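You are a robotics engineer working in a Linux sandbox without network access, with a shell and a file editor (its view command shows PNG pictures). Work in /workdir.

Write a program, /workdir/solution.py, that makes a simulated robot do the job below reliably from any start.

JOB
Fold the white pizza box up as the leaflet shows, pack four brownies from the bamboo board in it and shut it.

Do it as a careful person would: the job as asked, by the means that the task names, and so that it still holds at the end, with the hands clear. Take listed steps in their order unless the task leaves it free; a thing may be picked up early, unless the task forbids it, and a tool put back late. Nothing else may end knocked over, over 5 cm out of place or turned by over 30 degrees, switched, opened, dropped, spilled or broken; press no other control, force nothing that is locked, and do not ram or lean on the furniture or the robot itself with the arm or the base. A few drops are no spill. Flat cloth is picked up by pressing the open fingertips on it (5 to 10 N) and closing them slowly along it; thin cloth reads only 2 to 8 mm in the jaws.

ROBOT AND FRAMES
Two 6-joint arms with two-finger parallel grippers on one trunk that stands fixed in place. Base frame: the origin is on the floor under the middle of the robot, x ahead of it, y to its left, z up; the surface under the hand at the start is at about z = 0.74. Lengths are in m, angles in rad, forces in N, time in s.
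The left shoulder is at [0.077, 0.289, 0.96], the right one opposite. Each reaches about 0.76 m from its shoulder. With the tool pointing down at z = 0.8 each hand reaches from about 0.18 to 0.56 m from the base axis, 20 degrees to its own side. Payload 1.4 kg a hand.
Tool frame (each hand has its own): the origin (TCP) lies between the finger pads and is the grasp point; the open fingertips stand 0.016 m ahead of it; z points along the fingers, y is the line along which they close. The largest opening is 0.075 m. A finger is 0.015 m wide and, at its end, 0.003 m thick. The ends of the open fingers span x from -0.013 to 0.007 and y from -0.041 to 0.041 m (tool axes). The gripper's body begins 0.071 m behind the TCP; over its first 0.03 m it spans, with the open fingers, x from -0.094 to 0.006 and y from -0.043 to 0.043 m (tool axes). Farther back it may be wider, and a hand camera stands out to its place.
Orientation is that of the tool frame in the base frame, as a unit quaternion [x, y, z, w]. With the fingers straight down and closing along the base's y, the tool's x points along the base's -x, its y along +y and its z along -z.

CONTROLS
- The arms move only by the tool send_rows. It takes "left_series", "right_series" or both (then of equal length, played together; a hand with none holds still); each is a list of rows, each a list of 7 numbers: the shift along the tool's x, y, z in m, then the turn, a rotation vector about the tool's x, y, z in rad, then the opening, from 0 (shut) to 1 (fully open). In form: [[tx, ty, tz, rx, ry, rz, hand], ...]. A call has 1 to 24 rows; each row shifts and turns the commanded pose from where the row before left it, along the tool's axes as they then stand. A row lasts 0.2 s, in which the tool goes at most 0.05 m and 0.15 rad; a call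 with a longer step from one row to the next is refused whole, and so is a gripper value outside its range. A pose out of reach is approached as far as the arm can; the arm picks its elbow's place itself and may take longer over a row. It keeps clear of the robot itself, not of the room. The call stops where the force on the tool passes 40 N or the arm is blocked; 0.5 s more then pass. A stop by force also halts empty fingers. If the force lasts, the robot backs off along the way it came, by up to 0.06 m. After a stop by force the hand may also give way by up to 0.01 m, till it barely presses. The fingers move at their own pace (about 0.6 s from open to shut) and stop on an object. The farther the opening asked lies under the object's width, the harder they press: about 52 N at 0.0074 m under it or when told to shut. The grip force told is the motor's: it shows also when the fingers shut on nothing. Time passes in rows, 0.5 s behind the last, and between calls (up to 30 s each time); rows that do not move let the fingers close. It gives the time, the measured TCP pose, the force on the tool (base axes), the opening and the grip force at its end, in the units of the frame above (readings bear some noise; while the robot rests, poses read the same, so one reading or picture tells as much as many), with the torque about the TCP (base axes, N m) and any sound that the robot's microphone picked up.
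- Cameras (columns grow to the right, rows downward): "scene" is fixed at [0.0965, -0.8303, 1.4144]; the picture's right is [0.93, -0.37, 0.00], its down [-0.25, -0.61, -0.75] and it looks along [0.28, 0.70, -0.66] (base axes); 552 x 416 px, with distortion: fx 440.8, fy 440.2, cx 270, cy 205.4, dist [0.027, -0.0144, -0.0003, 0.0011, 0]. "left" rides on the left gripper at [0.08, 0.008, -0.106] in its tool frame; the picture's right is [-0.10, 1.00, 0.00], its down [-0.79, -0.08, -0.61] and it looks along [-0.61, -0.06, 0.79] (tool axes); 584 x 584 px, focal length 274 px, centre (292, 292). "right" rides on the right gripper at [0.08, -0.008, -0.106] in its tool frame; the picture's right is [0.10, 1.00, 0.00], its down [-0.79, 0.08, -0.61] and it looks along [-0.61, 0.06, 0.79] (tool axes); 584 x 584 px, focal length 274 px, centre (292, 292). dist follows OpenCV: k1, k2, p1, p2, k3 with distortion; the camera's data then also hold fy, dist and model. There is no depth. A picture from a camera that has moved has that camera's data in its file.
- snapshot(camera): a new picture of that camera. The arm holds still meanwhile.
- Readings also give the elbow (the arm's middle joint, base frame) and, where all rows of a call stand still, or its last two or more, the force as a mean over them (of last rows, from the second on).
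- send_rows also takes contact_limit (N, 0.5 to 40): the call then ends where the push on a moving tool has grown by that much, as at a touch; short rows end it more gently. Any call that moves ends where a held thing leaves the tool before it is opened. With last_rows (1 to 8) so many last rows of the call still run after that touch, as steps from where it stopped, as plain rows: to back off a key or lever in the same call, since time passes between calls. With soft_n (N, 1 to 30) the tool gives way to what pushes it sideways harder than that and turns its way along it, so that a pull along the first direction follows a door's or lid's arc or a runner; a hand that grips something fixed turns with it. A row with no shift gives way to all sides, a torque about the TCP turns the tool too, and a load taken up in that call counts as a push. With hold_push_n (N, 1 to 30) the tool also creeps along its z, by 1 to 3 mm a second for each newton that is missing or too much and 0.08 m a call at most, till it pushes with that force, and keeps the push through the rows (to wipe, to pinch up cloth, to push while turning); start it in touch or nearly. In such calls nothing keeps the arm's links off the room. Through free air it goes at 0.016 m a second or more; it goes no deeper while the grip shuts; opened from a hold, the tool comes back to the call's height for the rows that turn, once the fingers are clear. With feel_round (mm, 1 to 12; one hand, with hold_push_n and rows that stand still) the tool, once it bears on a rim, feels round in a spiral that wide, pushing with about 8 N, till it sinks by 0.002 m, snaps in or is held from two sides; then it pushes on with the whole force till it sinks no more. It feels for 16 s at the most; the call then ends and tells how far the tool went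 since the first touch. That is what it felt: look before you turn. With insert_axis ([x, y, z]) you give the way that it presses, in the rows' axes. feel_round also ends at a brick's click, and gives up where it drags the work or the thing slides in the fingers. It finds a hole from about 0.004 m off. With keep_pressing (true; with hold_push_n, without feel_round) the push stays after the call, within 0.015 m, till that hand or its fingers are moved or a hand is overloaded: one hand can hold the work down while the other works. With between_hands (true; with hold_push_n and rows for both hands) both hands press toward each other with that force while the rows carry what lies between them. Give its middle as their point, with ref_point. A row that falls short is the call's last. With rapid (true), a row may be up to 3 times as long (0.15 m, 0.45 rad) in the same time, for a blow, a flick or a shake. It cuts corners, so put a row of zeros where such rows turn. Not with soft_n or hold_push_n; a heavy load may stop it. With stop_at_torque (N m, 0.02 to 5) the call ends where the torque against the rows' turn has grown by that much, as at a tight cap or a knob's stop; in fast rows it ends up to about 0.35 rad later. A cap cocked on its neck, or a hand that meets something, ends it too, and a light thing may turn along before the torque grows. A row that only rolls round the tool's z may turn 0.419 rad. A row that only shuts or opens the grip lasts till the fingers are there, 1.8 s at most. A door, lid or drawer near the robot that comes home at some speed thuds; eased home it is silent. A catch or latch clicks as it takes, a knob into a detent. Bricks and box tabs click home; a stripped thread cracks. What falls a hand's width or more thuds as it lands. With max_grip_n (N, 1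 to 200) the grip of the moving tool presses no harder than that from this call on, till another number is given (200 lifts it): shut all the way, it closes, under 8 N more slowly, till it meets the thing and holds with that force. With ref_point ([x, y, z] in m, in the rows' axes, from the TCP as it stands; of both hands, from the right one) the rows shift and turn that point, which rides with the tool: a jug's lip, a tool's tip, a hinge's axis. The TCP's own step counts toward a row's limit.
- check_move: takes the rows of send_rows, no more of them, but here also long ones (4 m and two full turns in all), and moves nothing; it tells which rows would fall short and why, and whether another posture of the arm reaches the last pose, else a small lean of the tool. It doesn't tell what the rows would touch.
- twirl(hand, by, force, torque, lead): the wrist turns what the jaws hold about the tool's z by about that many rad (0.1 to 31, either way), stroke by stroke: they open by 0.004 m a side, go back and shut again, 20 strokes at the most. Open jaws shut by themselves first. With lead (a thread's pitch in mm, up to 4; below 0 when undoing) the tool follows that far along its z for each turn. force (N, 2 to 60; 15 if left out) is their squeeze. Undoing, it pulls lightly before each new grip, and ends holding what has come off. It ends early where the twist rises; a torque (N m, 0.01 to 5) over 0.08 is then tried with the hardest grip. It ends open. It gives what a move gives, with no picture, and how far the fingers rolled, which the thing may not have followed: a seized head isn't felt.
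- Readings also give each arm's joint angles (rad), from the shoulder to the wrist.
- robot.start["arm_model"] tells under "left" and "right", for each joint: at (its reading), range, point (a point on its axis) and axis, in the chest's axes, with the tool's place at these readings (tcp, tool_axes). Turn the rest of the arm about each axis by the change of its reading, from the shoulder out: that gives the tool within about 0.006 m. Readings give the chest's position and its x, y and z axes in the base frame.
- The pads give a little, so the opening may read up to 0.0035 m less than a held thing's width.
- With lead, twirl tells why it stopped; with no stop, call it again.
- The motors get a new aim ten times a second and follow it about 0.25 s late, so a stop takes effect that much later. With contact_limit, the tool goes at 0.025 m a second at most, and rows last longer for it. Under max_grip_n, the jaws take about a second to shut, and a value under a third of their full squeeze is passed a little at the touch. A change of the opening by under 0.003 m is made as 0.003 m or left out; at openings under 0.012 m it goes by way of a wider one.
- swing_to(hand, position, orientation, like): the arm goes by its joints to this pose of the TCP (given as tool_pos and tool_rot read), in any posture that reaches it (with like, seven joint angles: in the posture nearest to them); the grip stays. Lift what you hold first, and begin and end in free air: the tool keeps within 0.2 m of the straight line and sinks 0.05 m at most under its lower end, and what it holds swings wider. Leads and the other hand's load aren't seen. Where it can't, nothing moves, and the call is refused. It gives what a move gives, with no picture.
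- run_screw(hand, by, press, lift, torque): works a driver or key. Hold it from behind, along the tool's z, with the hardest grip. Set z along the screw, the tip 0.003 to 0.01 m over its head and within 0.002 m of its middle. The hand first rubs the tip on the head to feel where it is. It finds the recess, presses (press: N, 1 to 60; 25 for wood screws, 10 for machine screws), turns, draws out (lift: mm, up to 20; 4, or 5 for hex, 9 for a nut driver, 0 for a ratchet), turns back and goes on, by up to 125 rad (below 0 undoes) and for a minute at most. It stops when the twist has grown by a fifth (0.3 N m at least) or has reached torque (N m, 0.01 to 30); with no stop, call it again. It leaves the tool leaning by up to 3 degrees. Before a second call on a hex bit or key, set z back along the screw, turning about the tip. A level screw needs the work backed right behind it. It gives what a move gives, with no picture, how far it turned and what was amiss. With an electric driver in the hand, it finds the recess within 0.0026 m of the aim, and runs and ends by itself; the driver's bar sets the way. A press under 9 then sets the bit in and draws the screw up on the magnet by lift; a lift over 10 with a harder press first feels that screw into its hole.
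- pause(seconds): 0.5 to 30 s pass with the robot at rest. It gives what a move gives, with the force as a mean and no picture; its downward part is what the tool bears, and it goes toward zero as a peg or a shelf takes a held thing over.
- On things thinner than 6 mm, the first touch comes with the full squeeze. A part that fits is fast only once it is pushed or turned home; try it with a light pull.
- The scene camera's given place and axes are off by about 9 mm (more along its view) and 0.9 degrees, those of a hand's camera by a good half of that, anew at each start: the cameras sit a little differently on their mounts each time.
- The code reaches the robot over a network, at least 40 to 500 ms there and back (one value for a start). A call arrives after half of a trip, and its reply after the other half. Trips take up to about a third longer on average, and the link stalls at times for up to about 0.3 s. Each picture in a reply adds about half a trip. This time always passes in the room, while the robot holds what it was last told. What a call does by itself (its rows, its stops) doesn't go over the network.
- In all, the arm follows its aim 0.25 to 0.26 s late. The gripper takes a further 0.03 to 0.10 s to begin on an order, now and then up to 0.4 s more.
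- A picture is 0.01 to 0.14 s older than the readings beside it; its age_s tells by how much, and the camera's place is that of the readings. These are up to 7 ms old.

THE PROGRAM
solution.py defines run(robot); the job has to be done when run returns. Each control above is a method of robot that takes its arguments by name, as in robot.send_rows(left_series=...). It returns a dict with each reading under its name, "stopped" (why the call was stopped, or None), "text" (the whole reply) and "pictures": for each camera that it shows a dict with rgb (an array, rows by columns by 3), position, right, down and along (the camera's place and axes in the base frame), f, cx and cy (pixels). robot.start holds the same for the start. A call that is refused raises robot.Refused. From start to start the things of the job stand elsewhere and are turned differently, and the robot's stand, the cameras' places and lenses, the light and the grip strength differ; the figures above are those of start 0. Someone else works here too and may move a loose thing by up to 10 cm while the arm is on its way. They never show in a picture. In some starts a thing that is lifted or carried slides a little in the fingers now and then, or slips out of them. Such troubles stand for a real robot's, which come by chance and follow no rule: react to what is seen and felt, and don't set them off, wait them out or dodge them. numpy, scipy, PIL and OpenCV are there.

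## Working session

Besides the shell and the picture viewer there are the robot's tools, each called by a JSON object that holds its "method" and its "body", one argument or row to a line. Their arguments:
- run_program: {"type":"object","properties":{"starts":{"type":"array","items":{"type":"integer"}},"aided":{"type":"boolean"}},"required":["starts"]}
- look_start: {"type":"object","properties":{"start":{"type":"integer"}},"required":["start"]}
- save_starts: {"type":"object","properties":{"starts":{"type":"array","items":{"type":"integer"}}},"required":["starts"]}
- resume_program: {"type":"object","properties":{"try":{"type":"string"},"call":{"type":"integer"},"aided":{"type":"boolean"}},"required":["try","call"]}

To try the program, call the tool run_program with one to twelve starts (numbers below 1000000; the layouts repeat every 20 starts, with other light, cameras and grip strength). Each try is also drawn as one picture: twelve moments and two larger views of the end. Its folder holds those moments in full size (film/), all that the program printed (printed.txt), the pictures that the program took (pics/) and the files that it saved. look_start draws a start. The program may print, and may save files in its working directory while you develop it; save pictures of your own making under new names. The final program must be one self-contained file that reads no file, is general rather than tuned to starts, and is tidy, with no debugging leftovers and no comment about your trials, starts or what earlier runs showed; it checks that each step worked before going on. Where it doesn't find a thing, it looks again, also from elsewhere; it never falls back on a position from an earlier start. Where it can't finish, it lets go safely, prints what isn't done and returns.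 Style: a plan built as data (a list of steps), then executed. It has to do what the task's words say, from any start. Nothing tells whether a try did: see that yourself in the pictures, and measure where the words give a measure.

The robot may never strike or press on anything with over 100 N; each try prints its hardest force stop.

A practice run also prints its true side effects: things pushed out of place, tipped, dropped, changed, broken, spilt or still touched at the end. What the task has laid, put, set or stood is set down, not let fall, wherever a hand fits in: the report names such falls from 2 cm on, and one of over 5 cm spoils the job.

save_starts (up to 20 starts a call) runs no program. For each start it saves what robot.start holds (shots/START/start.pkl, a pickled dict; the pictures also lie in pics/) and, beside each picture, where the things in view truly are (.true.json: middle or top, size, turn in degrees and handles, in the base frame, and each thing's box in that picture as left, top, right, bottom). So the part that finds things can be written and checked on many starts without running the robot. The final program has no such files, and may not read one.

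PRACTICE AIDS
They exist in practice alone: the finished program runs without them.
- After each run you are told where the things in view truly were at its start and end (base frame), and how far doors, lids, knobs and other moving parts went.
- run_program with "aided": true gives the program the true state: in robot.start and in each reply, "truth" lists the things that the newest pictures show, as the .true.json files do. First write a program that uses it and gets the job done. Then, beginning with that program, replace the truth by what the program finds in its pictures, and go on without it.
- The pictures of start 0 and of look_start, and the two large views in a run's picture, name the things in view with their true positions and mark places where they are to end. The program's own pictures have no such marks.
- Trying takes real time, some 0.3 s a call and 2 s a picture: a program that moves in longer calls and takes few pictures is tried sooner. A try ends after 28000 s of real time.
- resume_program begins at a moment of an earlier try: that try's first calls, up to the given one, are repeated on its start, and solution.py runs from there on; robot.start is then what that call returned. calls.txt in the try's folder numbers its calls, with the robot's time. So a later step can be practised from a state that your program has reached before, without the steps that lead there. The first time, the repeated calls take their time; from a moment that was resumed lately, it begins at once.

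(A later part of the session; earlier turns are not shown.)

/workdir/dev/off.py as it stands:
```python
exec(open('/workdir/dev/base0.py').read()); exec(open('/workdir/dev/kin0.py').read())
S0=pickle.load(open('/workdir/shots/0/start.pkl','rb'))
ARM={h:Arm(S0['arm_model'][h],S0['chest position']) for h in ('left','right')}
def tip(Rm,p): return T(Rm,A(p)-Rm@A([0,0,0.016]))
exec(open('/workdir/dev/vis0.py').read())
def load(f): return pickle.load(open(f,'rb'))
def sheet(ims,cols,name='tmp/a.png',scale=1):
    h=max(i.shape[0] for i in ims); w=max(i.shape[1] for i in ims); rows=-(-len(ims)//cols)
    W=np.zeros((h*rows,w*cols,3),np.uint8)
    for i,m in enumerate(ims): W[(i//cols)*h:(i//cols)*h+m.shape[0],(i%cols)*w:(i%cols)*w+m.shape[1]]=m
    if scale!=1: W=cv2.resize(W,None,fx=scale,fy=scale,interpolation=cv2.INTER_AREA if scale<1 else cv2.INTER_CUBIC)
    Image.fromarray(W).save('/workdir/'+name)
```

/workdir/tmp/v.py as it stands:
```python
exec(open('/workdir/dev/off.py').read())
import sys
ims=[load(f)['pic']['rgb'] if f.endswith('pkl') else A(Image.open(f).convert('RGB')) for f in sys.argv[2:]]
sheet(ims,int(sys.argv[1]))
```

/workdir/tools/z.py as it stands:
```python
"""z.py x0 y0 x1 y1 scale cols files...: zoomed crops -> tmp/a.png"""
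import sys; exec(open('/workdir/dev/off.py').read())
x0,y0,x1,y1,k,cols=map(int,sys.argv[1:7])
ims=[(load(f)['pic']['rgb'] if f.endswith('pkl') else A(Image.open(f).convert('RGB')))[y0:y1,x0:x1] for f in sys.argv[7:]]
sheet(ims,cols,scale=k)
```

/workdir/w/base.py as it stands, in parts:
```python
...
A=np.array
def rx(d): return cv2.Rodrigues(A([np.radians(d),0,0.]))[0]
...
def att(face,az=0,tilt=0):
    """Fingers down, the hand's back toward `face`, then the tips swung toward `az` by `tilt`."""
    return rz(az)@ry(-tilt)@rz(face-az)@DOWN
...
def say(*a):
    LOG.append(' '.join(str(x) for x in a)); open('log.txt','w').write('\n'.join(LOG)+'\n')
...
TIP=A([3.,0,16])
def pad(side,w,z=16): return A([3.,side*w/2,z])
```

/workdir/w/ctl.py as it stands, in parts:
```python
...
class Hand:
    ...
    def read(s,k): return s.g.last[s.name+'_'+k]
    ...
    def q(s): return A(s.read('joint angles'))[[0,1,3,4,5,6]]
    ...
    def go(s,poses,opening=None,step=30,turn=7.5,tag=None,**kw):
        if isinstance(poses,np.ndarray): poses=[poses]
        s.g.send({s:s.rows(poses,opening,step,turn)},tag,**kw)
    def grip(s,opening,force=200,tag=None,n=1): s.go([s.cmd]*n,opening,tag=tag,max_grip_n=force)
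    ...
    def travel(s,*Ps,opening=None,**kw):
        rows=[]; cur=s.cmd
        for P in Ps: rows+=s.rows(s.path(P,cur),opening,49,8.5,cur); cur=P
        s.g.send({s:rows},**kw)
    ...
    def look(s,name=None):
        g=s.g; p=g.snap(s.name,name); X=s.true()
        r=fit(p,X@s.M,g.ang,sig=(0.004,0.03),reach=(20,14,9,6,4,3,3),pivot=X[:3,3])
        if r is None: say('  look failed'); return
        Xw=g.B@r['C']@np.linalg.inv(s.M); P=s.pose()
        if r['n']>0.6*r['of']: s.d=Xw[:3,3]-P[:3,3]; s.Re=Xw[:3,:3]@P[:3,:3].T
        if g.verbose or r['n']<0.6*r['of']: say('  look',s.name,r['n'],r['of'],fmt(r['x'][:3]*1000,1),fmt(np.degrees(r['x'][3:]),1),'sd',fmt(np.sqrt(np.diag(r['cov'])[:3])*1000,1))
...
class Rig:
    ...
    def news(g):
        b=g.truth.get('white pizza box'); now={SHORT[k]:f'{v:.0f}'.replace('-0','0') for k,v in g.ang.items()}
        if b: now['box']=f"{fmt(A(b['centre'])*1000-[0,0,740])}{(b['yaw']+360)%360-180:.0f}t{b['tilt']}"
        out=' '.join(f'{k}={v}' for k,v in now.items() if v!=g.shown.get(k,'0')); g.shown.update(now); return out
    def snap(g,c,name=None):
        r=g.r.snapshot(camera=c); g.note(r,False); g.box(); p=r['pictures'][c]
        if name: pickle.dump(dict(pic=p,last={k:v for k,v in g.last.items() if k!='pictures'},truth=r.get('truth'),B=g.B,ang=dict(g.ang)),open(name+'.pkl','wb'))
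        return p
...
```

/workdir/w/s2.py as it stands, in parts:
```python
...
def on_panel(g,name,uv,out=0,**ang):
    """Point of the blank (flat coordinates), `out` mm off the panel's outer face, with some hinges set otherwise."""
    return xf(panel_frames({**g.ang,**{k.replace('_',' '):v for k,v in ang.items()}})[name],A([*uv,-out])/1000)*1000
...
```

```bash
cd /workdir; cat runs/030_start0/log.txt | tail -14; grep -n "hook" -A22 runs/029_start0/log.txt | tail -24; python3 tools/z.py 200 100 400 260 4 2 runs/038_start0/r0.pkl runs/038_start0/r2.pkl
```

```text
[12] land R(-1,-20,1) e(-1,1,5) F(-2,-1,13) w75 g0 | F=52 N=52 Ff=90 Nf=82 Fb=89 Nb=90 fr=1 rim=25 in=41 box=(384,-288,1)-7t0
[13] slide R(-2,-39,5) e(-2,-16,8) F(2,-6,16) w74 g0 | fr=0 in=40 box=(377,-237,1)-5t0
[14] slide R(-4,-20,5) e(-6,-16,8) F(-0,-7,18) w74 g0 | box=(375,-220,1)-5t0
[15] slide R(-4,-20,4) e(-9,-16,8) F(-0,-6,17) w74 g0 | 
[18] slid R(4,-6,79) e(-0,-1,-1) F(1,-0,-1) w75 g0 | box=(375,-219,2)-5t0
== curl @18
[27] curl R(-21,93,-1) e(-2,14,17) F(-6,-0,27) w54 g0 | F=64 Ff=118 fr=7 rim=39 in=60 box=(378,-220,1)-4t0
[28] curl R(-21,96,-1) e(-3,20,27) F(-6,-4,29) w40 g0 | F=77 Ff=136 fr=6 rim=53 in=77 box=(379,-220,1)-3t0
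[29] curl R(-20,98,-0) e(-2,23,29) F(-5,-6,28) w17 g0 | F=75 Ff=134 fr=0 rim=71 in=98 box=(382,-219,2)-2t0
[30] curl R(-19,100,1) e(-1,25,30) F(0,-5,23) w8 g3 | F=53 Ff=90 rim=75 in=104 box=(382,-218,2)-2t0
[31] open R(-18,99,1) e(-4,1,9) F(-1,0,13) w75 g0 | Ff=87 rim=34 in=54
[33] up R(-16,97,81) e(-1,0,-2) F(-0,-0,-2) w75 g0 | Ff=86 box=(383,-218,2)-2t0
== park R @34
[36] end 
1:== raise_side hook @4
2-[14] squeeze dz-0.2 t-2.6 R(-2,130,-0) e(-4,-3,15) F(1,-0,24) w58 g12 | N=52 Fb=90 Nb=91 F=52 Ff=71 Nf=83 box=(383,-208,2)-1t0
3-[15] roll R(-2,130,-1) e(-1,8,14) F(1,2,24) w58 g8 | in=7 Ff=78 rim=8
4-[16] roll R(-1,133,-2) e(4,23,25) F(-0,0,21) w51 g6 | in=29 Ff=124 rim=16
5-[18] up R(-0,131,48) e(-1,0,1) F(1,-0,0) w66 g0 | in=9 F=51 Ff=90 rim=2 box=(385,-216,2)-3t0
6-[26] squeeze dz-0.3 t-1.0 R(-2,126,-1) e(-4,-6,13) F(2,1,23) w59 g14 | 
7-[27] roll R(-1,128,-2) e(0,7,14) F(1,2,23) w58 g8 | in=19 rim=9
8-[28] roll R(-1,133,-3) e(4,23,24) F(0,1,20) w48 g6 | in=39 Ff=120 rim=16 box=(385,-217,2)-3t0
9-[30] up R(-1,130,49) e(-1,-1,1) F(-2,-2,1) w66 g0 | in=15 F=50 Ff=90 rim=3 box=(386,-227,2)-4t0
10-[38] squeeze dz-0.3 t-1.0 R(-1,126,-1) e(-3,-5,14) F(1,0,21) w58 g9 | box=(387,-227,2)-4t0
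11-[39] roll R(-1,128,-2) e(1,7,14) F(1,1,23) w56 g9 | in=28 rim=8
12-[40] roll R(0,133,-3) e(5,22,24) F(0,1,20) w46 g5 | in=49 Ff=120 rim=14 box=(386,-228,2)-4t0
13-[42] up R(1,130,49) e(1,-1,1) F(-2,-2,-1) w66 g0 | Nb=90 in=21 Ff=90 rim=2 box=(386,-240,2)-4t0
14-[50] squeeze dz-0.7 t-1.0 R(-2,126,-1) e(-4,-6,14) F(1,1,24) w56 g13 | in=22
15-[51] roll R(-3,128,-1) e(-1,7,14) F(2,0,25) w54 g11 | in=35 rim=7
16-[52] roll R(-0,133,-3) e(4,22,24) F(-0,1,22) w40 g7 | Fb=89 in=58 Ff=114 Nf=82 rim=9 box=(386,-244,2)-4t0
17-[54] up R(-1,130,49) e(-1,-1,2) F(-2,-1,0) w64 g0 | in=26 Ff=90 rim=3 box=(386,-253,2)-5t0
18-[62] squeeze dz-0.9 t-1.0 R(-1,131,-1) e(-4,-5,14) F(1,0,23) w48 g10 | 
19-[63] roll R(-2,133,-2) e(-0,7,14) F(1,1,25) w46 g8 | in=41 rim=5
20-[64] roll R(-1,137,-2) e(4,21,25) F(-1,-1,22) w37 g6 | in=67 Ff=114 rim=6 box=(385,-256,2)-5t0
21-[66] up R(0,135,49) e(0,-1,1) F(1,0,-1) w65 g0 | in=31 Ff=90 rim=3 box=(386,-262,2)-6t0
22-[74] squeeze dz0.1 t-1.0 R(-2,116,1) e(-4,-19,13) F(2,-1,23) w13 g12 | in=68 rim=15
23-[75] roll R(-2,120,-3) e(-1,-5,11) F(3,-1,24) w12 g8 | rim=30
```

View /workdir/tmp/a.png

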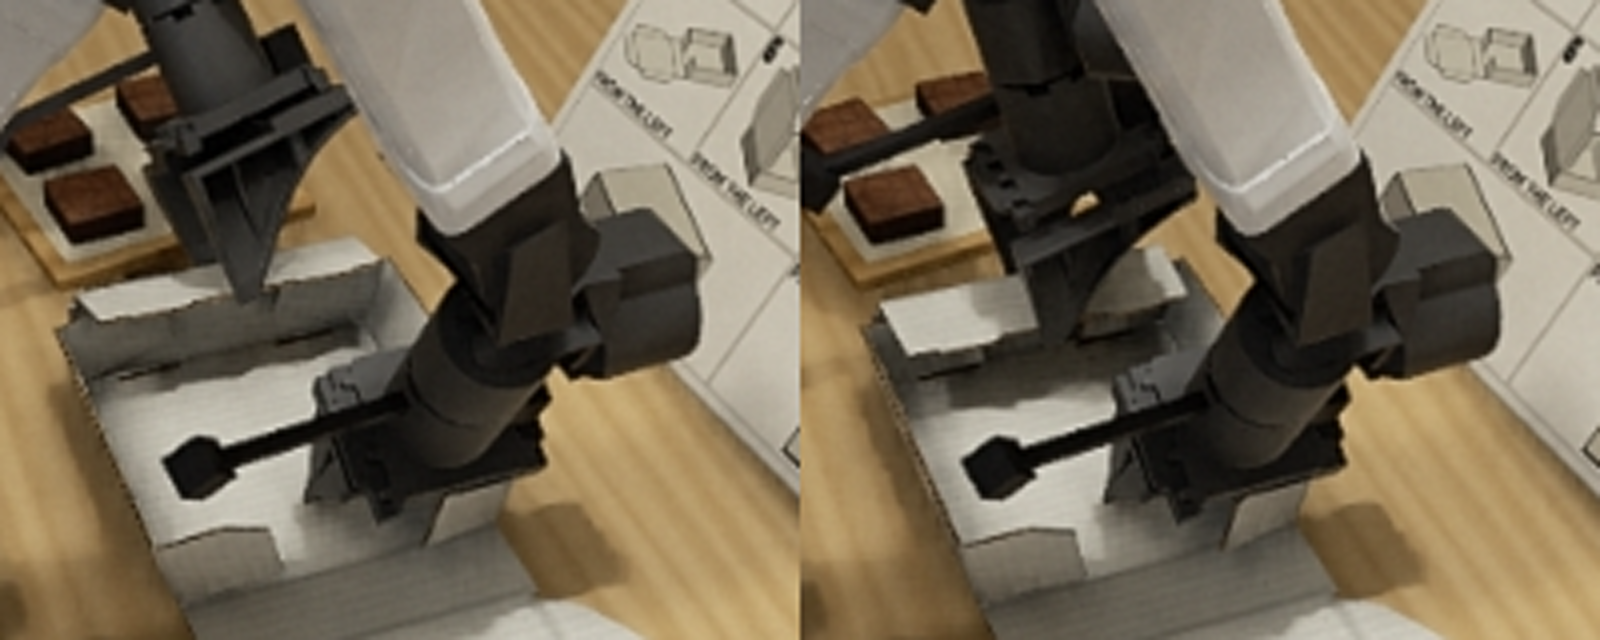

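```bash
cd /workdir; cp w/s9.py dev/s9_clamp.py; cat > w/s9.py <<'P'
def hold_near(g,v=25):
    h=g.L; Rm=att(-90,-90,20); side=np.sign(Rm[0,1]); g.snap('scene')
    def at(w,dz=0,d=5,F=0): return h.at(Rm,[d-86.5,v,2.8+dz],pad(side,w),[0,0,-F])
    h.travel(at(50,75),opening=50,max_grip_n=200); h.go(at(50,45)); h.look(); h.go(at(50,3),step=15,tag='at')
    h.go([at(w,2,d) for w,d in ((42,5),(34,4),(26,4),(18,3),(10,2),(3,1.4))],[42,34,26,18,10,0],max_grip_n=20,tag='pinch'); h.grip(0,20,tag='pinch')
    h.go(at(3,0,1.4,8),tag='press')
def drop_near(g,v=25):
    h=g.L; Rm=att(-90,-90,20); side=np.sign(Rm[0,1])
    def at(w,dz=0,d=5,F=0): return h.at(Rm,[d-86.5,v,2.8+dz],pad(side,w),[0,0,-F])
    h.go([at(3,3,1.4),at(24,4,12)],[0,24],max_grip_n=200,tag='let go'); h.go(at(24,85,12),step=20,tag='up')
def press_ears(g,lean=42,s=20,F=28):
    h=g.R; Rm=att(-90,90,lean); w=60; side=np.sign(Rm[0,1]); ear='far back ear'
    pt=A([-0.5-0.65*s,side*(w/2+3+0.36*s),16-s])
    def at(a,dz=0,f=0): p=on_panel(g,ear,(127.5,-135.2),-1.4,far=a); return h.at(Rm,[p[0],-90,p[2]+dz],pt,[0,0,-f])
    a0=g.ang['far']
    h.travel(at(a0,40),opening=w,max_grip_n=200); h.look('e0'); h.go([at(a0,10),at(a0,0)],step=8,tag='at')
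    h.go(at(a0,0,5),step=4,tag='touch')
    for A_ in ((56,60,65),(70,75,80),(85,90,90)): h.go([at(a,0,5+(a-52)*0.15) for a in A_],step=5,tag='in')
    P=h.at(Rm,[0,-90,42],pt*[1,0,1],[0,0,-F]); h.go(P,step=5,tag='press'); g.snap('right','e1'); g.snap('scene','e2')
def roll_over(g,u=10):
    h=g.L; R0=att(0,0,14); side=np.sign(R0[1,1]); g.snap('scene')
    def corner(f):
        p=on_panel(g,'front',(u,139.7),front=f); q=on_panel(g,'rim',(u,146.5),front=f); return p if p[1]>q[1] else q
    def up(f,gap=0,dz=0,push=None): return h.at(R0,corner(f)+[0,gap,dz],pad(side,75,16-11),push)
    def load(f,radial=2,r=50): return rx(f)@[0,-radial,7*min(f,0.38*f+8)/r]
    def at(z,t,w,Fv=7,Fz=1.5,v=93): return h.at(rx(-t)@R0,[u,v,z],pad(side,w),[0,-Fv,-Fz]),w
    def path(*P,**kw): h.go([p[0] for p in P],[p[1] for p in P],**{'step':5,'turn':4,**kw})
    f0=g.ang['front']
    h.travel(up(f0,6,80),opening=75,max_grip_n=200); h.look()
    h.go([up(f0,6),up(f0,0)],step=12,tag='behind')
    h.go([up(f,push=load(f)) for f in np.linspace(f0,70,6)],step=5,tag='lift')
    h.go([up(f,push=load(f)) for f in (75,80,85,90,90)],step=5,tag='lift'); g.snap('scene','f')
    path(at(40,10,75),at(40,25,75),at(40,40,75),tag='tilt')
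    path(at(40,40,62),at(40,40,52),at(40,40,52),tag='over',max_grip_n=30); g.snap('scene','r0')
    path(at(40,30,49),at(40,20,46,6,2),tag='roll')
    path(at(40,10,44,5,3),at(39,0,42,4,4),tag='roll'); g.snap('scene','r1')
    path(at(30,0,37,3,5),at(22,0,29,3,5),tag='roll')
    path(at(16,0,20,2,5),at(14,0,15,2,5),tag='roll'); g.snap('scene','r2')
    path(at(13,0,9,1,5),at(13,0,9,1,5),tag='roll'); h.grip(0,30,tag='click'); g.snap('scene','r3')
P
./b "(hold_near,),(press_ears,),(drop_near,),(roll_over,)"; tools/d "{'far':52,'near':52,'front':39,'rim':32,'inner':46,'far back ear':85,'near back ear':85}" "(0.375,-0.164,0)";  ./b "(hold_near,),(press_ears,),(drop_near,),(roll_over,)" 036 18
```

```text
hold_near {'lq': (21, (5, 'j', 3)), 'lplat': (29, 6), 'gap': (71, (5, 39, 16))}
press_ears {'rq': (16, (11, 'j', 3)), 'rplat': (68, 17), 'gap': (35, (16, 39, 2))}
drop_near {'lq': (43, (21, 'j', 3)), 'lplat': (52, 20), 'gap': (30, (20, 17, 2))}
roll_over {'lq': (25, (23, 'j', 3)), 'lplat': (46, 26), 'gap': (29, (26, 7, 2))}
resume 036_start0 448
```

{"method": "resume_program", "body": {
  "try": "036_start0",
  "call": 448,
  "aided": true
}}

```text
start 0: the program ran to its end; ended at 659 s after 6 calls; force stops 0; side effects: none; picture: runs/039_start0/film.png
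truly, at the start (base frame, m): white pizza box middle [0.397, -0.187, 0.741], turned 178.0 degrees; brownie middle [0.341, 0.063, 0.762], turned -86.0 degrees; white pizza box inside top [0.397, -0.188, 0.743], turned 178.0 degrees; brownie middle [0.426, 0.071, 0.762], turned -81.0 degrees; brownie middle [0.417, 0.157, 0.762], turned -88.0 degrees; brownie middle [0.333, 0.148, 0.762], turned -79.0 degrees; bamboo board middle [0.38, 0.11, 0.746], turned -83.0 degrees; white pizza box right side middle [0.286, -0.182, 0.741], turned to 0.0 degrees (shut 90.0, open 0.0); white pizza box front wall middle [0.402, -0.071, 0.741], turned to -0.0 degrees (shut 90.0, open 0.0); white pizza box right front ear middle [0.291, -0.065, 0.741], turned to -0.0 degrees (shut 90.0, open 0.0); white pizza box back wall middle [0.392, -0.302, 0.741], turned to -0.0 degrees (shut 90.0, open 0.0); white pizza box wall top middle [0.403, -0.044, 0.741], turned to -0.0 degrees (shut 90.0, open 0.0); white pizza box right back ear middle [0.282, -0.297, 0.741], turned to 0.0 degrees (shut 90.0, open 0.0); white pizza box left side middle [0.507, -0.191, 0.741], turned to 0.0 degrees (shut 90.0, open 0.0); white pizza box inner wall middle [0.404, -0.017, 0.741], turned to 0.0 degrees (shut 90.0, open 0.0); white pizza box left front ear middle [0.512, -0.074, 0.741], turned to -0.0 degrees (shut 90.0, open 0.0)
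truly, at the end (base frame, m): white pizza box middle [0.375, -0.164, 0.742], turned 179.0 degrees; brownie middle [0.341, 0.063, 0.762], turned -86.0 degrees; white pizza box inside top [0.375, -0.166, 0.743], turned 179.0 degrees; brownie middle [0.426, 0.071, 0.762], turned -81.0 degrees; brownie middle [0.417, 0.157, 0.762], turned -88.0 degrees; brownie middle [0.333, 0.148, 0.762], turned -79.0 degrees; white pizza box right side middle [0.274, -0.163, 0.761], turned to 52.4 degrees (shut 90.0, open 0.0); white pizza box right front ear middle [0.298, -0.072, 0.778], turned to 82.5 degrees (shut 90.0, open 0.0); white pizza box left side middle [0.476, -0.165, 0.761], turned to 52.8 degrees (shut 90.0, open 0.0); white pizza box left back ear middle [0.454, -0.254, 0.777], turned to 88.8 degrees (shut 90.0, open 0.0); white pizza box right back ear middle [0.294, -0.252, 0.777], turned to 89.7 degrees (shut 90.0, open 0.0); white pizza box left front ear middle [0.454, -0.077, 0.778], turned to 89.6 degrees (shut 90.0, open 0.0); white pizza box inner wall middle [0.376, -0.043, 0.799], turned to 46.5 degrees (shut 90.0, open 0.0); white pizza box front wall middle [0.376, -0.054, 0.756], turned to 38.2 degrees (shut 90.0, open 0.0); white pizza box back wall middle [0.374, -0.28, 0.741], turned to -0.0 degrees (shut 90.0, open 0.0); white pizza box wall top middle [0.376, -0.034, 0.775], turned to 32.1 degrees (shut 90.0, open 0.0)
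truly, parts that move: white pizza box right side turns from 90 (shut) to 0 (open) degrees: 0 at the start, 0 to 52.4 on the way, 52.4 at the end; white pizza box front wall turns from 90 (shut) to 0 (open) degrees: -0 at the start, -0 to 39.4 on the way, 38.2 at the end; white pizza box right front ear turns from 90 (shut) to 0 (open) degrees: -0 at the start, -0 to 83.1 on the way, 82.5 at the end; white pizza box back wall turns from 90 (shut) to 0 (open) degrees: -0 at the start, -0 to -0 on the way, -0 at the end; white pizza box wall top turns from 90 (shut) to 0 (open) degrees: -0 at the start, -0 to 32.1 on the way, 32.1 at the end; white pizza box right back ear turns from 90 (shut) to 0 (open) degrees: 0 at the start, 0 to 89.7 on the way, 89.7 at the end; white pizza box left side turns from 90 (shut) to 0 (open) degrees: 0 at the start, 0 to 53 on the way, 52.8 at the end; white pizza box inner wall turns from 90 (shut) to 0 (open) degrees: 0 at the start, 0 to 46.5 on the way, 46.5 at the end
```

```bash
cd /workdir; ./lg
```

```text
== hold_near @2
   ! left hand out of reach, approached as far as the arm can: row 1 (row 1: the arm would meet the other arm; short by 0.014 m and 0.0 rad)
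[5] None L(-81,25,63) e(0,0,15) F(0,-0,0) w50 g0 | N=52 Nf=82 Fb=89 Nb=90 F=53 Ff=90 fr=38 rim=32 in=46 box=(375,-164,2)-1t0
STOPPED
[6] end 
```

```bash
cd /workdir; ./b "(park,'R'),(hold_near,),(press_ears,),(drop_near,),(roll_over,)" 036 18
```

```text
resume 036_start0 448
```

{"method": "resume_program", "body": {
  "try": "036_start0",
  "call": 448,
  "aided": true
}}

```text
start 0: the program ran to its end; ended at 711 s after 44 calls; force stops 0; side effects: bake box front is still touched; bake box inner is still touched; bake box right back ear is still touched; bake box left back ear is still touched; picture: runs/040_start0/film.png
truly, at the start (base frame, m): white pizza box middle [0.397, -0.187, 0.741], turned 178.0 degrees; brownie middle [0.341, 0.063, 0.762], turned -86.0 degrees; white pizza box inside top [0.397, -0.188, 0.743], turned 178.0 degrees; brownie middle [0.426, 0.071, 0.762], turned -81.0 degrees; brownie middle [0.417, 0.157, 0.762], turned -88.0 degrees; brownie middle [0.333, 0.148, 0.762], turned -79.0 degrees; bamboo board middle [0.38, 0.11, 0.746], turned -83.0 degrees; white pizza box right side middle [0.286, -0.182, 0.741], turned to 0.0 degrees (shut 90.0, open 0.0); white pizza box front wall middle [0.402, -0.071, 0.741], turned to -0.0 degrees (shut 90.0, open 0.0); white pizza box right front ear middle [0.291, -0.065, 0.741], turned to -0.0 degrees (shut 90.0, open 0.0); white pizza box back wall middle [0.392, -0.302, 0.741], turned to -0.0 degrees (shut 90.0, open 0.0); white pizza box wall top middle [0.403, -0.044, 0.741], turned to -0.0 degrees (shut 90.0, open 0.0); white pizza box right back ear middle [0.282, -0.297, 0.741], turned to 0.0 degrees (shut 90.0, open 0.0); white pizza box left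 side middle [0.507, -0.191, 0.741], turned to 0.0 degrees (shut 90.0, open 0.0); white pizza box inner wall middle [0.404, -0.017, 0.741], turned to 0.0 degrees (shut 90.0, open 0.0); white pizza box left front ear middle [0.512, -0.074, 0.741], turned to -0.0 degrees (shut 90.0, open 0.0)
truly, at the end (base frame, m): white pizza box middle [0.379, -0.167, 0.741], turned -179.0 degrees; brownie middle [0.341, 0.063, 0.762], turned -86.0 degrees; white pizza box inside top [0.379, -0.169, 0.743], turned -179.0 degrees; brownie middle [0.426, 0.071, 0.762], turned -81.0 degrees; brownie middle [0.417, 0.157, 0.762], turned -88.0 degrees; white pizza box front wall middle [0.378, -0.076, 0.766], turned to 90.0 degrees (shut 90.0, open 0.0); white pizza box inner wall middle [0.378, -0.082, 0.768], turned to 108.5 degrees (shut 90.0, open 0.0); white pizza box wall top middle [0.378, -0.079, 0.791], turned to 71.7 degrees (shut 90.0, open 0.0); white pizza box left front ear middle [0.436, -0.078, 0.766], turned to 89.6 degrees (shut 90.0, open 0.0); white pizza box right front ear middle [0.32, -0.08, 0.766], turned to 89.6 degrees (shut 90.0, open 0.0); white pizza box right back ear middle [0.32, -0.254, 0.766], turned to 95.1 degrees (shut 90.0, open 0.0); white pizza box left back ear middle [0.44, -0.255, 0.766], turned to 90.1 degrees (shut 90.0, open 0.0); white pizza box back wall middle [0.38, -0.283, 0.741], turned to 0.0 degrees (shut 90.0, open 0.0); white pizza box right side middle [0.292, -0.168, 0.766], turned to 88.4 degrees (shut 90.0, open 0.0); white pizza box left side middle [0.466, -0.166, 0.766], turned to 88.4 degrees (shut 90.0, open 0.0); white pizza box lid middle [0.382, -0.393, 0.741], turned to -0.0 degrees (shut 90.0, open 0.0)
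truly, parts that move: white pizza box right side turns from 90 (shut) to 0 (open) degrees: 0 at the start, 0 to 92 on the way, 88.4 at the end; white pizza box front wall turns from 90 (shut) to 0 (open) degrees: -0 at the start, -0 to 90.5 on the way, 90 at the end; white pizza box right front ear turns from 90 (shut) to 0 (open) degrees: -0 at the start, -0 to 91.3 on the way, 89.6 at the end; white pizza box back wall turns from 90 (shut) to 0 (open) degrees: -0 at the start, -0 to -0 on the way, 0 at the end; white pizza box wall top turns from 90 (shut) to 0 (open) degrees: -0 at the start, -0 to 71.8 on the way, 71.7 at the end; white pizza box right back ear turns from 90 (shut) to 0 (open) degrees: 0 at the start, 0 to 101.8 on the way, 95.1 at the end; white pizza box left side turns from 90 (shut) to 0 (open) degrees: 0 at the start, 0 to 92 on the way, 88.4 at the end; white pizza box inner wall turns from 90 (shut) to 0 (open) degrees: 0 at the start, 0 to 108.5 on the way, 108.5 at the end
```

```bash
cd /workdir; ./lg
```

```text
== park R @2
== hold_near @3
[8] at L(-81,25,6) e(0,0,1) F(-1,1,1) w50 g0 | N=52 Nf=82 Fb=89 Nb=90 F=53 Ff=90 fr=38 rim=32 in=46 box=(375,-164,2)-1t0
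[9] pinch L(-80,23,8) e(5,-2,3) F(2,-3,3) w3 g30 | N=88 Nf=84 box=(380,-165,2)0t0
[10] pinch L(-80,23,7) e(5,-2,2) F(-1,1,3) w3 g22 | box=(380,-165,1)0t0
[11] press L(-82,24,5) e(8,-12,13) F(-2,4,17) w3 g22 | 
== press_ears @11
[14] at R(74,-86,69) e(0,4,7) F(-1,0,6) w60 g0 | Fb=93
[15] touch R(67,-86,65) e(-2,7,14) F(-4,-0,7) w60 g0 | Fb=95 F=60
[16] in R(49,-88,53) e(-6,7,10) F(-1,0,4) w60 g0 | Fb=94 F=81
[17] in R(40,-89,42) e(1,7,11) F(0,-1,7) w60 g0 | N=89 Fb=91 Nb=91 F=92 box=(381,-165,1)0t0
[18] in R(39,-89,42) e(9,10,20) F(4,-1,11) w59 g0 | N=90 Nf=86 Fb=92 Nb=94 box=(380,-165,1)0t0
[19] press R(-4,-83,39) e(10,28,45) F(2,-2,29) w59 g0 | N=91 Nf=87 Fb=96 Nb=98
== drop_near @21
[22] let go L(-74,25,9) e(0,-0,2) F(1,0,1) w24 g0 | N=92 Nf=88 Fb=98 Nb=99
[23] up L(-74,24,85) e(0,-1,-2) F(-0,0,-1) w24 g0 | 
== roll_over @23
[27] behind L(11,133,36) e(1,-1,-0) F(-2,3,1) w75 g0 | Fb=99 Nb=100
[28] lift L(10,107,49) e(-2,16,-0) F(-4,7,2) w75 g0 | Nf=89 Fb=100 fr=68 rim=34
[29] lift L(9,89,52) e(-1,17,1) F(-1,6,3) w75 g0 | Nf=90 fr=90
[31] tilt L(12,89,41) e(3,10,-10) F(3,4,-0) w75 g0 | 
[32] over L(12,89,42) e(2,10,-9) F(0,4,-1) w52 g2 | Fb=101 Nb=101
[34] roll L(11,89,41) e(1,13,-6) F(-2,4,-2) w46 g1 | Nb=102 in=52 box=(380,-165,2)0t0
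[35] roll L(10,88,38) e(1,9,2) F(-3,5,1) w43 g1 | in=66 box=(380,-165,1)0t0
[37] roll L(10,90,21) e(1,6,3) F(2,-2,3) w27 g2 | Nf=91 Ff=91 in=92
   ! stopped in row 3 (left hand): the held thing left the tool; the commanded pose is now the measured one
[39] roll L(9,89,11) e(1,0,2) F(2,-2,4) w15 g2 | N=88 Nf=90 Fb=92 Nb=95 F=88 Ff=90 fr=89 in=106 box=(379,-167,1)0t0
[41] roll L(8,91,7) e(0,-2,0) F(-0,-1,0) w9 g23 | Fb=90 fr=90 rim=72 in=108 box=(379,-167,2)1t0
[42] click L(8,91,7) e(1,-2,0) F(-0,0,1) w9 g36 | box=(379,-167,1)1t0
[44] end 
```

```bash
cd /workdir; python3 - <<'P'
exec(open('dev/off.py').read())
R='runs/040_start0/'
ims=[cv2.resize(load(R+f+'.pkl')['pic']['rgb'][90:300,170:410],None,fx=2.5,fy=2.5,interpolation=cv2.INTER_CUBIC) for f in ('e2','r3')]+[load(R+f+'.pkl')['pic']['rgb'][:525] for f in ('e0','e1')]
sheet(ims,2)
P
```

```text
(no output)
```

View /workdir/tmp/a.png

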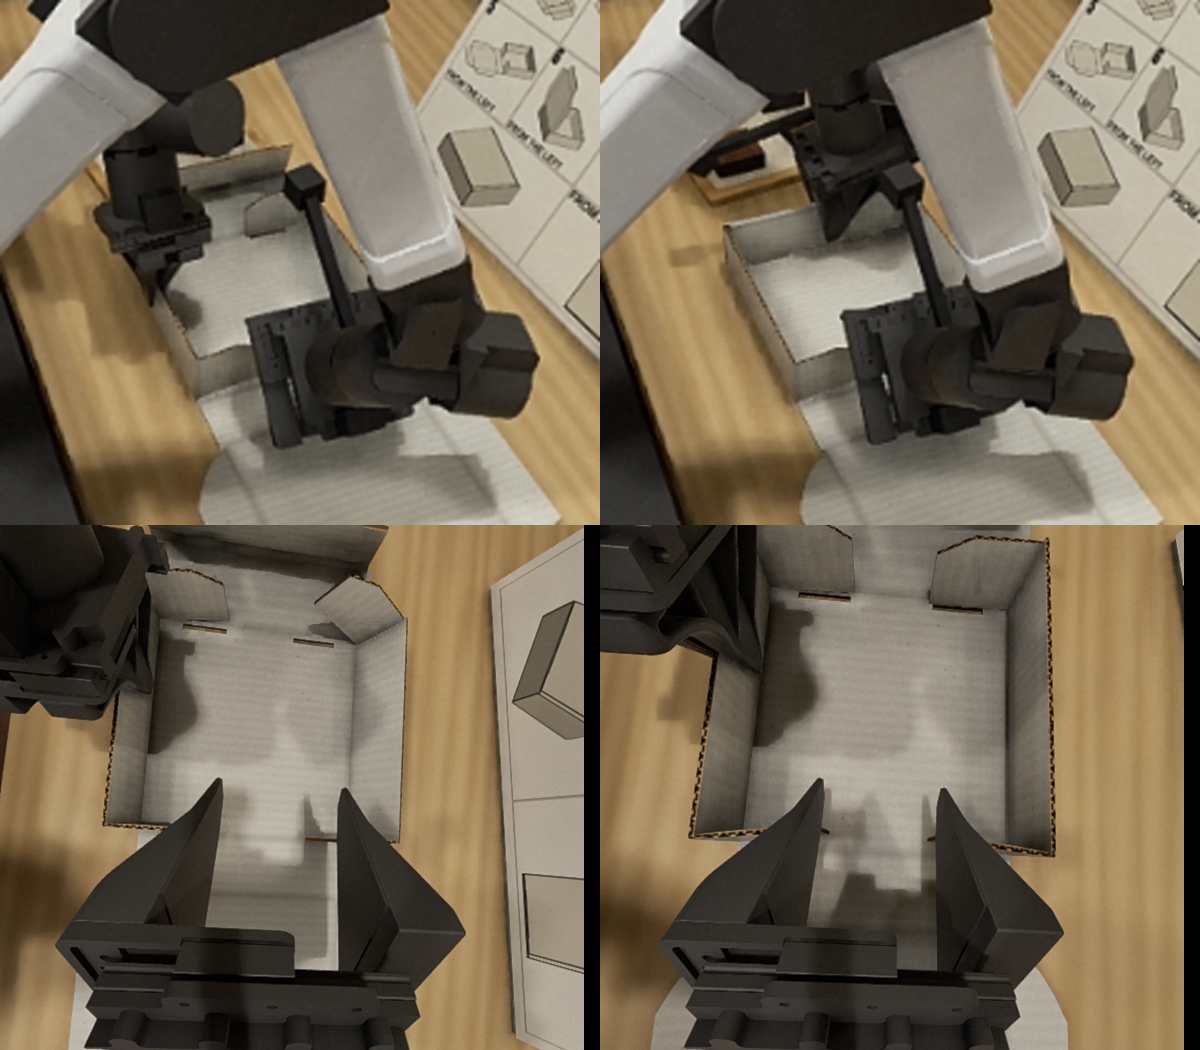

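```bash
cd /workdir; cat >> w/s9.py <<'P'
def seat(g,u=10):
    h=g.L; R0=att(0,0,14)
    def at(z,v=88.1,F=0,Fv=0): return h.at(R0,[u,v,z],TIP,[0,-Fv,-F])
    h.go(at(5,F=10),0,step=2,max_grip_n=30,tag='drag'); g.snap('left','s0'); say(g.news())
    h.go(at(7),13,max_grip_n=200,tag='ease'); h.go([at(7)]*2,16,tag='ease'); g.snap('left'); say(g.news())
    h.go([at(7)]*2,22,tag='ease'); g.snap('left','s1'); say(g.news())
P
./b "(seat,)" 040 43
```

```text
resume 040_start0 491
```

{"method": "resume_program", "body": {
  "try": "040_start0",
  "call": 491,
  "aided": true
}}

```text
start 0: the program ran to its end; ended at 719 s after 10 calls; force stops 0; side effects: bake box front is still touched; bake box inner is still touched; bake box right back ear is still touched; bake box left back ear is still touched; picture: runs/041_start0/film.png
truly, at the start (base frame, m): white pizza box middle [0.397, -0.187, 0.741], turned 178.0 degrees; brownie middle [0.341, 0.063, 0.762], turned -86.0 degrees; white pizza box inside top [0.397, -0.188, 0.743], turned 178.0 degrees; brownie middle [0.426, 0.071, 0.762], turned -81.0 degrees; brownie middle [0.417, 0.157, 0.762], turned -88.0 degrees; brownie middle [0.333, 0.148, 0.762], turned -79.0 degrees; bamboo board middle [0.38, 0.11, 0.746], turned -83.0 degrees; white pizza box right side middle [0.286, -0.182, 0.741], turned to 0.0 degrees (shut 90.0, open 0.0); white pizza box front wall middle [0.402, -0.071, 0.741], turned to -0.0 degrees (shut 90.0, open 0.0); white pizza box right front ear middle [0.291, -0.065, 0.741], turned to -0.0 degrees (shut 90.0, open 0.0); white pizza box back wall middle [0.392, -0.302, 0.741], turned to -0.0 degrees (shut 90.0, open 0.0); white pizza box wall top middle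 [0.403, -0.044, 0.741], turned to -0.0 degrees (shut 90.0, open 0.0); white pizza box right back ear middle [0.282, -0.297, 0.741], turned to 0.0 degrees (shut 90.0, open 0.0); white pizza box left side middle [0.507, -0.191, 0.741], turned to 0.0 degrees (shut 90.0, open 0.0); white pizza box inner wall middle [0.404, -0.017, 0.741], turned to 0.0 degrees (shut 90.0, open 0.0); white pizza box left front ear middle [0.512, -0.074, 0.741], turned to -0.0 degrees (shut 90.0, open 0.0)
truly, at the end (base frame, m): white pizza box middle [0.379, -0.167, 0.742], turned -179.0 degrees; brownie middle [0.341, 0.063, 0.762], turned -86.0 degrees; white pizza box inside top [0.379, -0.169, 0.743], turned -179.0 degrees; brownie middle [0.426, 0.071, 0.762], turned -81.0 degrees; brownie middle [0.417, 0.157, 0.762], turned -88.0 degrees; white pizza box inner wall middle [0.377, -0.088, 0.771], turned to 100.2 degrees (shut 90.0, open 0.0); white pizza box front wall middle [0.377, -0.075, 0.766], turned to 88.5 degrees (shut 90.0, open 0.0); white pizza box wall top middle [0.377, -0.077, 0.792], turned to 62.7 degrees (shut 90.0, open 0.0); white pizza box left front ear middle [0.435, -0.078, 0.767], turned to 89.5 degrees (shut 90.0, open 0.0); white pizza box right front ear middle [0.319, -0.079, 0.767], turned to 89.5 degrees (shut 90.0, open 0.0); white pizza box right back ear middle [0.32, -0.254, 0.766], turned to 95.0 degrees (shut 90.0, open 0.0); white pizza box left back ear middle [0.44, -0.254, 0.766], turned to 89.9 degrees (shut 90.0, open 0.0); white pizza box back wall middle [0.38, -0.283, 0.741], turned to 0.1 degrees (shut 90.0, open 0.0); white pizza box right side middle [0.291, -0.168, 0.766], turned to 88.3 degrees (shut 90.0, open 0.0); white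 pizza box left side middle [0.466, -0.166, 0.766], turned to 88.3 degrees (shut 90.0, open 0.0); white pizza box lid middle [0.382, -0.393, 0.741], turned to -0.0 degrees (shut 90.0, open 0.0)
truly, parts that move: white pizza box right side turns from 90 (shut) to 0 (open) degrees: 0 at the start, 0 to 92 on the way, 88.3 at the end; white pizza box front wall turns from 90 (shut) to 0 (open) degrees: -0 at the start, -0 to 90.5 on the way, 88.5 at the end; white pizza box right front ear turns from 90 (shut) to 0 (open) degrees: -0 at the start, -0 to 91.3 on the way, 89.5 at the end; white pizza box back wall turns from 90 (shut) to 0 (open) degrees: -0 at the start, -0 to 0.6 on the way, 0.1 at the end; white pizza box wall top turns from 90 (shut) to 0 (open) degrees: -0 at the start, -0 to 71.9 on the way, 62.7 at the end; white pizza box right back ear turns from 90 (shut) to 0 (open) degrees: 0 at the start, 0 to 101.8 on the way, 95 at the end; white pizza box left side turns from 90 (shut) to 0 (open) degrees: 0 at the start, 0 to 92 on the way, 88.3 at the end; white pizza box inner wall turns from 90 (shut) to 0 (open) degrees: 0 at the start, 0 to 108.5 on the way, 100.2 at the end
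```

```bash
cd /workdir; ./lg; python3 tmp/v.py 2 runs/041_start0/s0.pkl runs/041_start0/s1.pkl
```

```text
== seat @2
[3] drag L(8,88,4) e(4,-9,13) F(-2,1,16) w9 g36 | N=88 Nf=90 Fb=90 Nb=95 F=88 Ff=90 fr=90 rim=72 in=108 box=(379,-167,1)1t0

[5] ease L(9,85,6) e(-1,-3,-1) F(3,-4,-2) w13 g2 | bk=1 rim=68 box=(379,-167,2)1t1
[6] ease L(8,84,5) e(-1,-4,-2) F(0,-1,-1) w16 g2 | bk=0 fr=89 rim=66 in=105 box=(379,-167,2)1t0

[8] ease L(10,82,7) e(-0,-6,-0) F(0,-1,-0) w22 g1 | fr=88 rim=63 in=100

[10] end 
```

View /workdir/tmp/a.png

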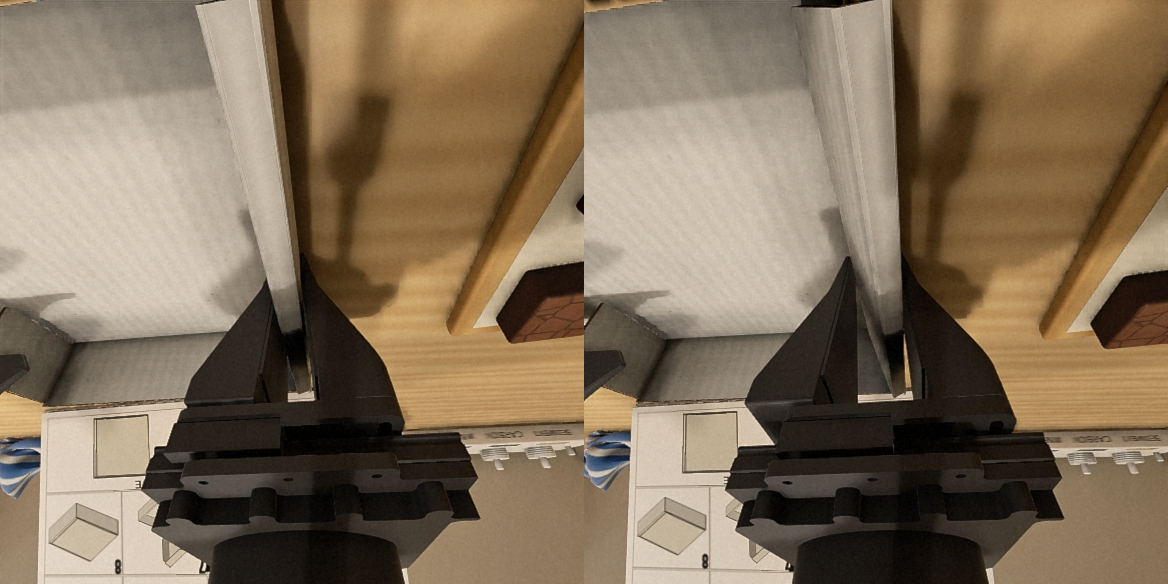

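```bash
cd /workdir; python3 - <<'P'
s=open('w/s9.py').read()
s=s[:s.index('def seat')]+'''def seat(g,u=10):
    h=g.L; R0=att(0,0,14)
    def at(z,v=88.1,F=0,Fv=0): return h.at(R0,[u,v,z],TIP,[0,-Fv,-F])
    for N in (10,16,22):
        h.go([at(7)]*2,14,max_grip_n=200); h.go(at(28),14,step=6,tag='ease'); h.grip(0,N,tag='pinch')
        h.go(at(26,F=N*0.7),step=4,tag='drag'); h.go(at(22,F=N*1.3),step=3,tag='drag');  h.go(at(14,F=N*1.3),step=3,tag='drag'); g.snap('left','s0'); say(g.news())
    h.go([at(7)]*2,16,max_grip_n=200,tag='ease'); g.snap('left'); say(g.news())
'''
open('w/s9.py','w').write(s)
P
./b "(seat,)" 040 43
```

```text
resume 040_start0 491
```

{"method": "resume_program", "body": {
  "try": "040_start0",
  "call": 491,
  "aided": true
}}

```text
start 0: the program ran to its end; ended at 739 s after 25 calls; force stops 1, the hardest at 40 N; side effects: bake box is still touched; bake box inner is still touched; bake box right back ear is still touched; picture: runs/042_start0/film.png
truly, at the start (base frame, m): white pizza box middle [0.397, -0.187, 0.741], turned 178.0 degrees; brownie middle [0.341, 0.063, 0.762], turned -86.0 degrees; white pizza box inside top [0.397, -0.188, 0.743], turned 178.0 degrees; brownie middle [0.426, 0.071, 0.762], turned -81.0 degrees; brownie middle [0.417, 0.157, 0.762], turned -88.0 degrees; brownie middle [0.333, 0.148, 0.762], turned -79.0 degrees; bamboo board middle [0.38, 0.11, 0.746], turned -83.0 degrees; white pizza box right side middle [0.286, -0.182, 0.741], turned to 0.0 degrees (shut 90.0, open 0.0); white pizza box front wall middle [0.402, -0.071, 0.741], turned to -0.0 degrees (shut 90.0, open 0.0); white pizza box right front ear middle [0.291, -0.065, 0.741], turned to -0.0 degrees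 (shut 90.0, open 0.0); white pizza box back wall middle [0.392, -0.302, 0.741], turned to -0.0 degrees (shut 90.0, open 0.0); white pizza box wall top middle [0.403, -0.044, 0.741], turned to -0.0 degrees (shut 90.0, open 0.0); white pizza box right back ear middle [0.282, -0.297, 0.741], turned to 0.0 degrees (shut 90.0, open 0.0); white pizza box left side middle [0.507, -0.191, 0.741], turned to 0.0 degrees (shut 90.0, open 0.0); white pizza box inner wall middle [0.404, -0.017, 0.741], turned to 0.0 degrees (shut 90.0, open 0.0); white pizza box left front ear middle [0.512, -0.074, 0.741], turned to -0.0 degrees (shut 90.0, open 0.0)
truly, at the end (base frame, m): white pizza box middle [0.371, -0.141, 0.741], turned -176.0 degrees; brownie middle [0.341, 0.063, 0.762], turned -86.0 degrees; white pizza box inside top [0.372, -0.143, 0.743], turned -176.0 degrees; brownie middle [0.426, 0.071, 0.762], turned -81.0 degrees; brownie middle [0.417, 0.157, 0.762], turned -88.0 degrees; white pizza box front wall middle [0.365, -0.05, 0.766], turned to 89.8 degrees (shut 90.0, open 0.0); white pizza box inner wall middle [0.366, -0.057, 0.768], turned to 108.8 degrees (shut 90.0, open 0.0); white pizza box wall top middle [0.366, -0.053, 0.791], turned to 68.9 degrees (shut 90.0, open 0.0); white pizza box left front ear middle [0.423, -0.049, 0.766], turned to 89.7 degrees (shut 90.0, open 0.0); white pizza box back wall middle [0.379, -0.257, 0.742], turned to 0.0 degrees (shut 90.0, open 0.0); white pizza box right front ear middle [0.308, -0.057, 0.766], turned to 89.6 degrees (shut 90.0, open 0.0); white pizza box left back ear middle [0.439, -0.234, 0.766], turned to 70.7 degrees (shut 90.0, open 0.0); white pizza box right back ear middle [0.316, -0.242, 0.766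], turned to 71.3 degrees (shut 90.0, open 0.0); white pizza box left side middle [0.458, -0.135, 0.766], turned to 88.3 degrees (shut 90.0, open 0.0); white pizza box right side middle [0.284, -0.147, 0.766], turned to 88.2 degrees (shut 90.0, open 0.0); white pizza box lid middle [0.386, -0.367, 0.742], turned to -0.0 degrees (shut 90.0, open 0.0)
truly, parts that move: white pizza box right side turns from 90 (shut) to 0 (open) degrees: 0 at the start, 0 to 89.1 on the way, 88.2 at the end; white pizza box front wall turns from 90 (shut) to 0 (open) degrees: -0 at the start, -0 to 90.5 on the way, 89.8 at the end; white pizza box right front ear turns from 90 (shut) to 0 (open) degrees: -0 at the start, -0 to 90 on the way, 89.6 at the end; white pizza box back wall turns from 90 (shut) to 0 (open) degrees: -0 at the start, -0 to 6.6 on the way, 0 at the end; white pizza box wall top turns from 90 (shut) to 0 (open) degrees: -0 at the start, -0 to 71.7 on the way, 68.9 at the end; white pizza box right back ear turns from 90 (shut) to 0 (open) degrees: 0 at the start, 0 to 99.3 on the way, 71.3 at the end; white pizza box left side turns from 90 (shut) to 0 (open) degrees: 0 at the start, 0 to 88.6 on the way, 88.3 at the end; white pizza box inner wall turns from 90 (shut) to 0 (open) degrees: 0 at the start, 0 to 111.9 on the way, 108.8 at the end
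```

```bash
cd /workdir; ./lg
```

```text
== seat @2
[4] ease L(10,84,25) e(-0,-4,-3) F(-1,1,-2) w14 g2 | N=89 Nf=90 Fb=94 Nb=99 bk=5 F=88 Ff=90 fr=90 rim=68 in=106 box=(379,-167,10)1t5
[5] pinch L(7,89,26) e(-2,1,-2) F(-0,-0,0) w11 g8 | Fb=90 Nb=96 bk=6 in=111 box=(378,-163,10)1t6
[6] drag L(6,92,16) e(1,-3,-1) F(-3,2,1) w9 g22 | N=88 Fb=87 Nb=93 bk=2 rim=70 in=110 box=(377,-163,5)2t2
[7] drag L(5,93,7) e(3,-6,3) F(-1,2,4) w9 g22 | Fb=85 Nb=91 bk=0 rim=71 in=109 box=(377,-163,1)2t0
[8] drag L(5,92,6) e(3,-7,9) F(1,-2,15) w9 g23 | 

[11] ease L(9,85,24) e(-1,-3,-4) F(0,-1,-2) w14 g2 | Fb=88 Nb=94 bk=6 rim=67 in=107 box=(376,-162,12)2t6
[12] pinch L(6,95,23) e(-4,6,-5) F(-1,1,-3) w10 g20 | Fb=78 Nb=85 bk=5 rim=68 in=112 box=(374,-154,11)3t6
[13] drag L(5,97,11) e(1,-1,0) F(-1,2,-0) w9 g16 | Fb=75 Nb=81 bk=3 rim=70 in=110 box=(374,-152,6)3t3
[14] drag L(2,98,1) e(5,-8,7) F(-3,2,10) w9 g17 | Fb=74 Nb=80 bk=0 F=89 box=(374,-152,1)3t0
[15] drag L(2,98,-0) e(5,-8,13) F(1,-0,21) w9 g17 | 

[18] ease L(9,87,25) e(-1,-1,-3) F(-1,-1,-1) w15 g1 | Fb=73 Nb=81 bk=7 F=88 rim=66 in=108 box=(373,-149,12)3t7
[19] pinch L(6,96,24) e(-4,7,-4) F(-1,0,-3) w10 g25 | Fb=71 Nb=73 bk=5 lid=1 rim=68 in=112 box=(372,-142,12)4t6
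[20] drag L(3,98,7) e(2,-3,0) F(-2,2,2) w9 g22 | N=89 Fb=70 Nb=68 bk=1 lid=0 rim=70 in=110 box=(371,-141,3)4t1
[21] drag L(1,100,-1) e(9,-13,14) F(-1,0,24) w9 g22 | Fb=71 bk=0 rim=71 in=109 box=(371,-141,1)4t0
[22] drag L(-0,103,-5) e(7,-10,17) F(-2,1,29) w9 g22 | 

   ! stopped in row 1 (left hand): the force on the tool passed its limit at 40 N (the readings are from after the stop); the commanded pose is now the measured one
[24] ease L(7,89,1) e(-3,-0,-6) F(2,-1,10) w16 g0 | N=88 Nb=71 rim=69
STOPPED
[25] end 
```

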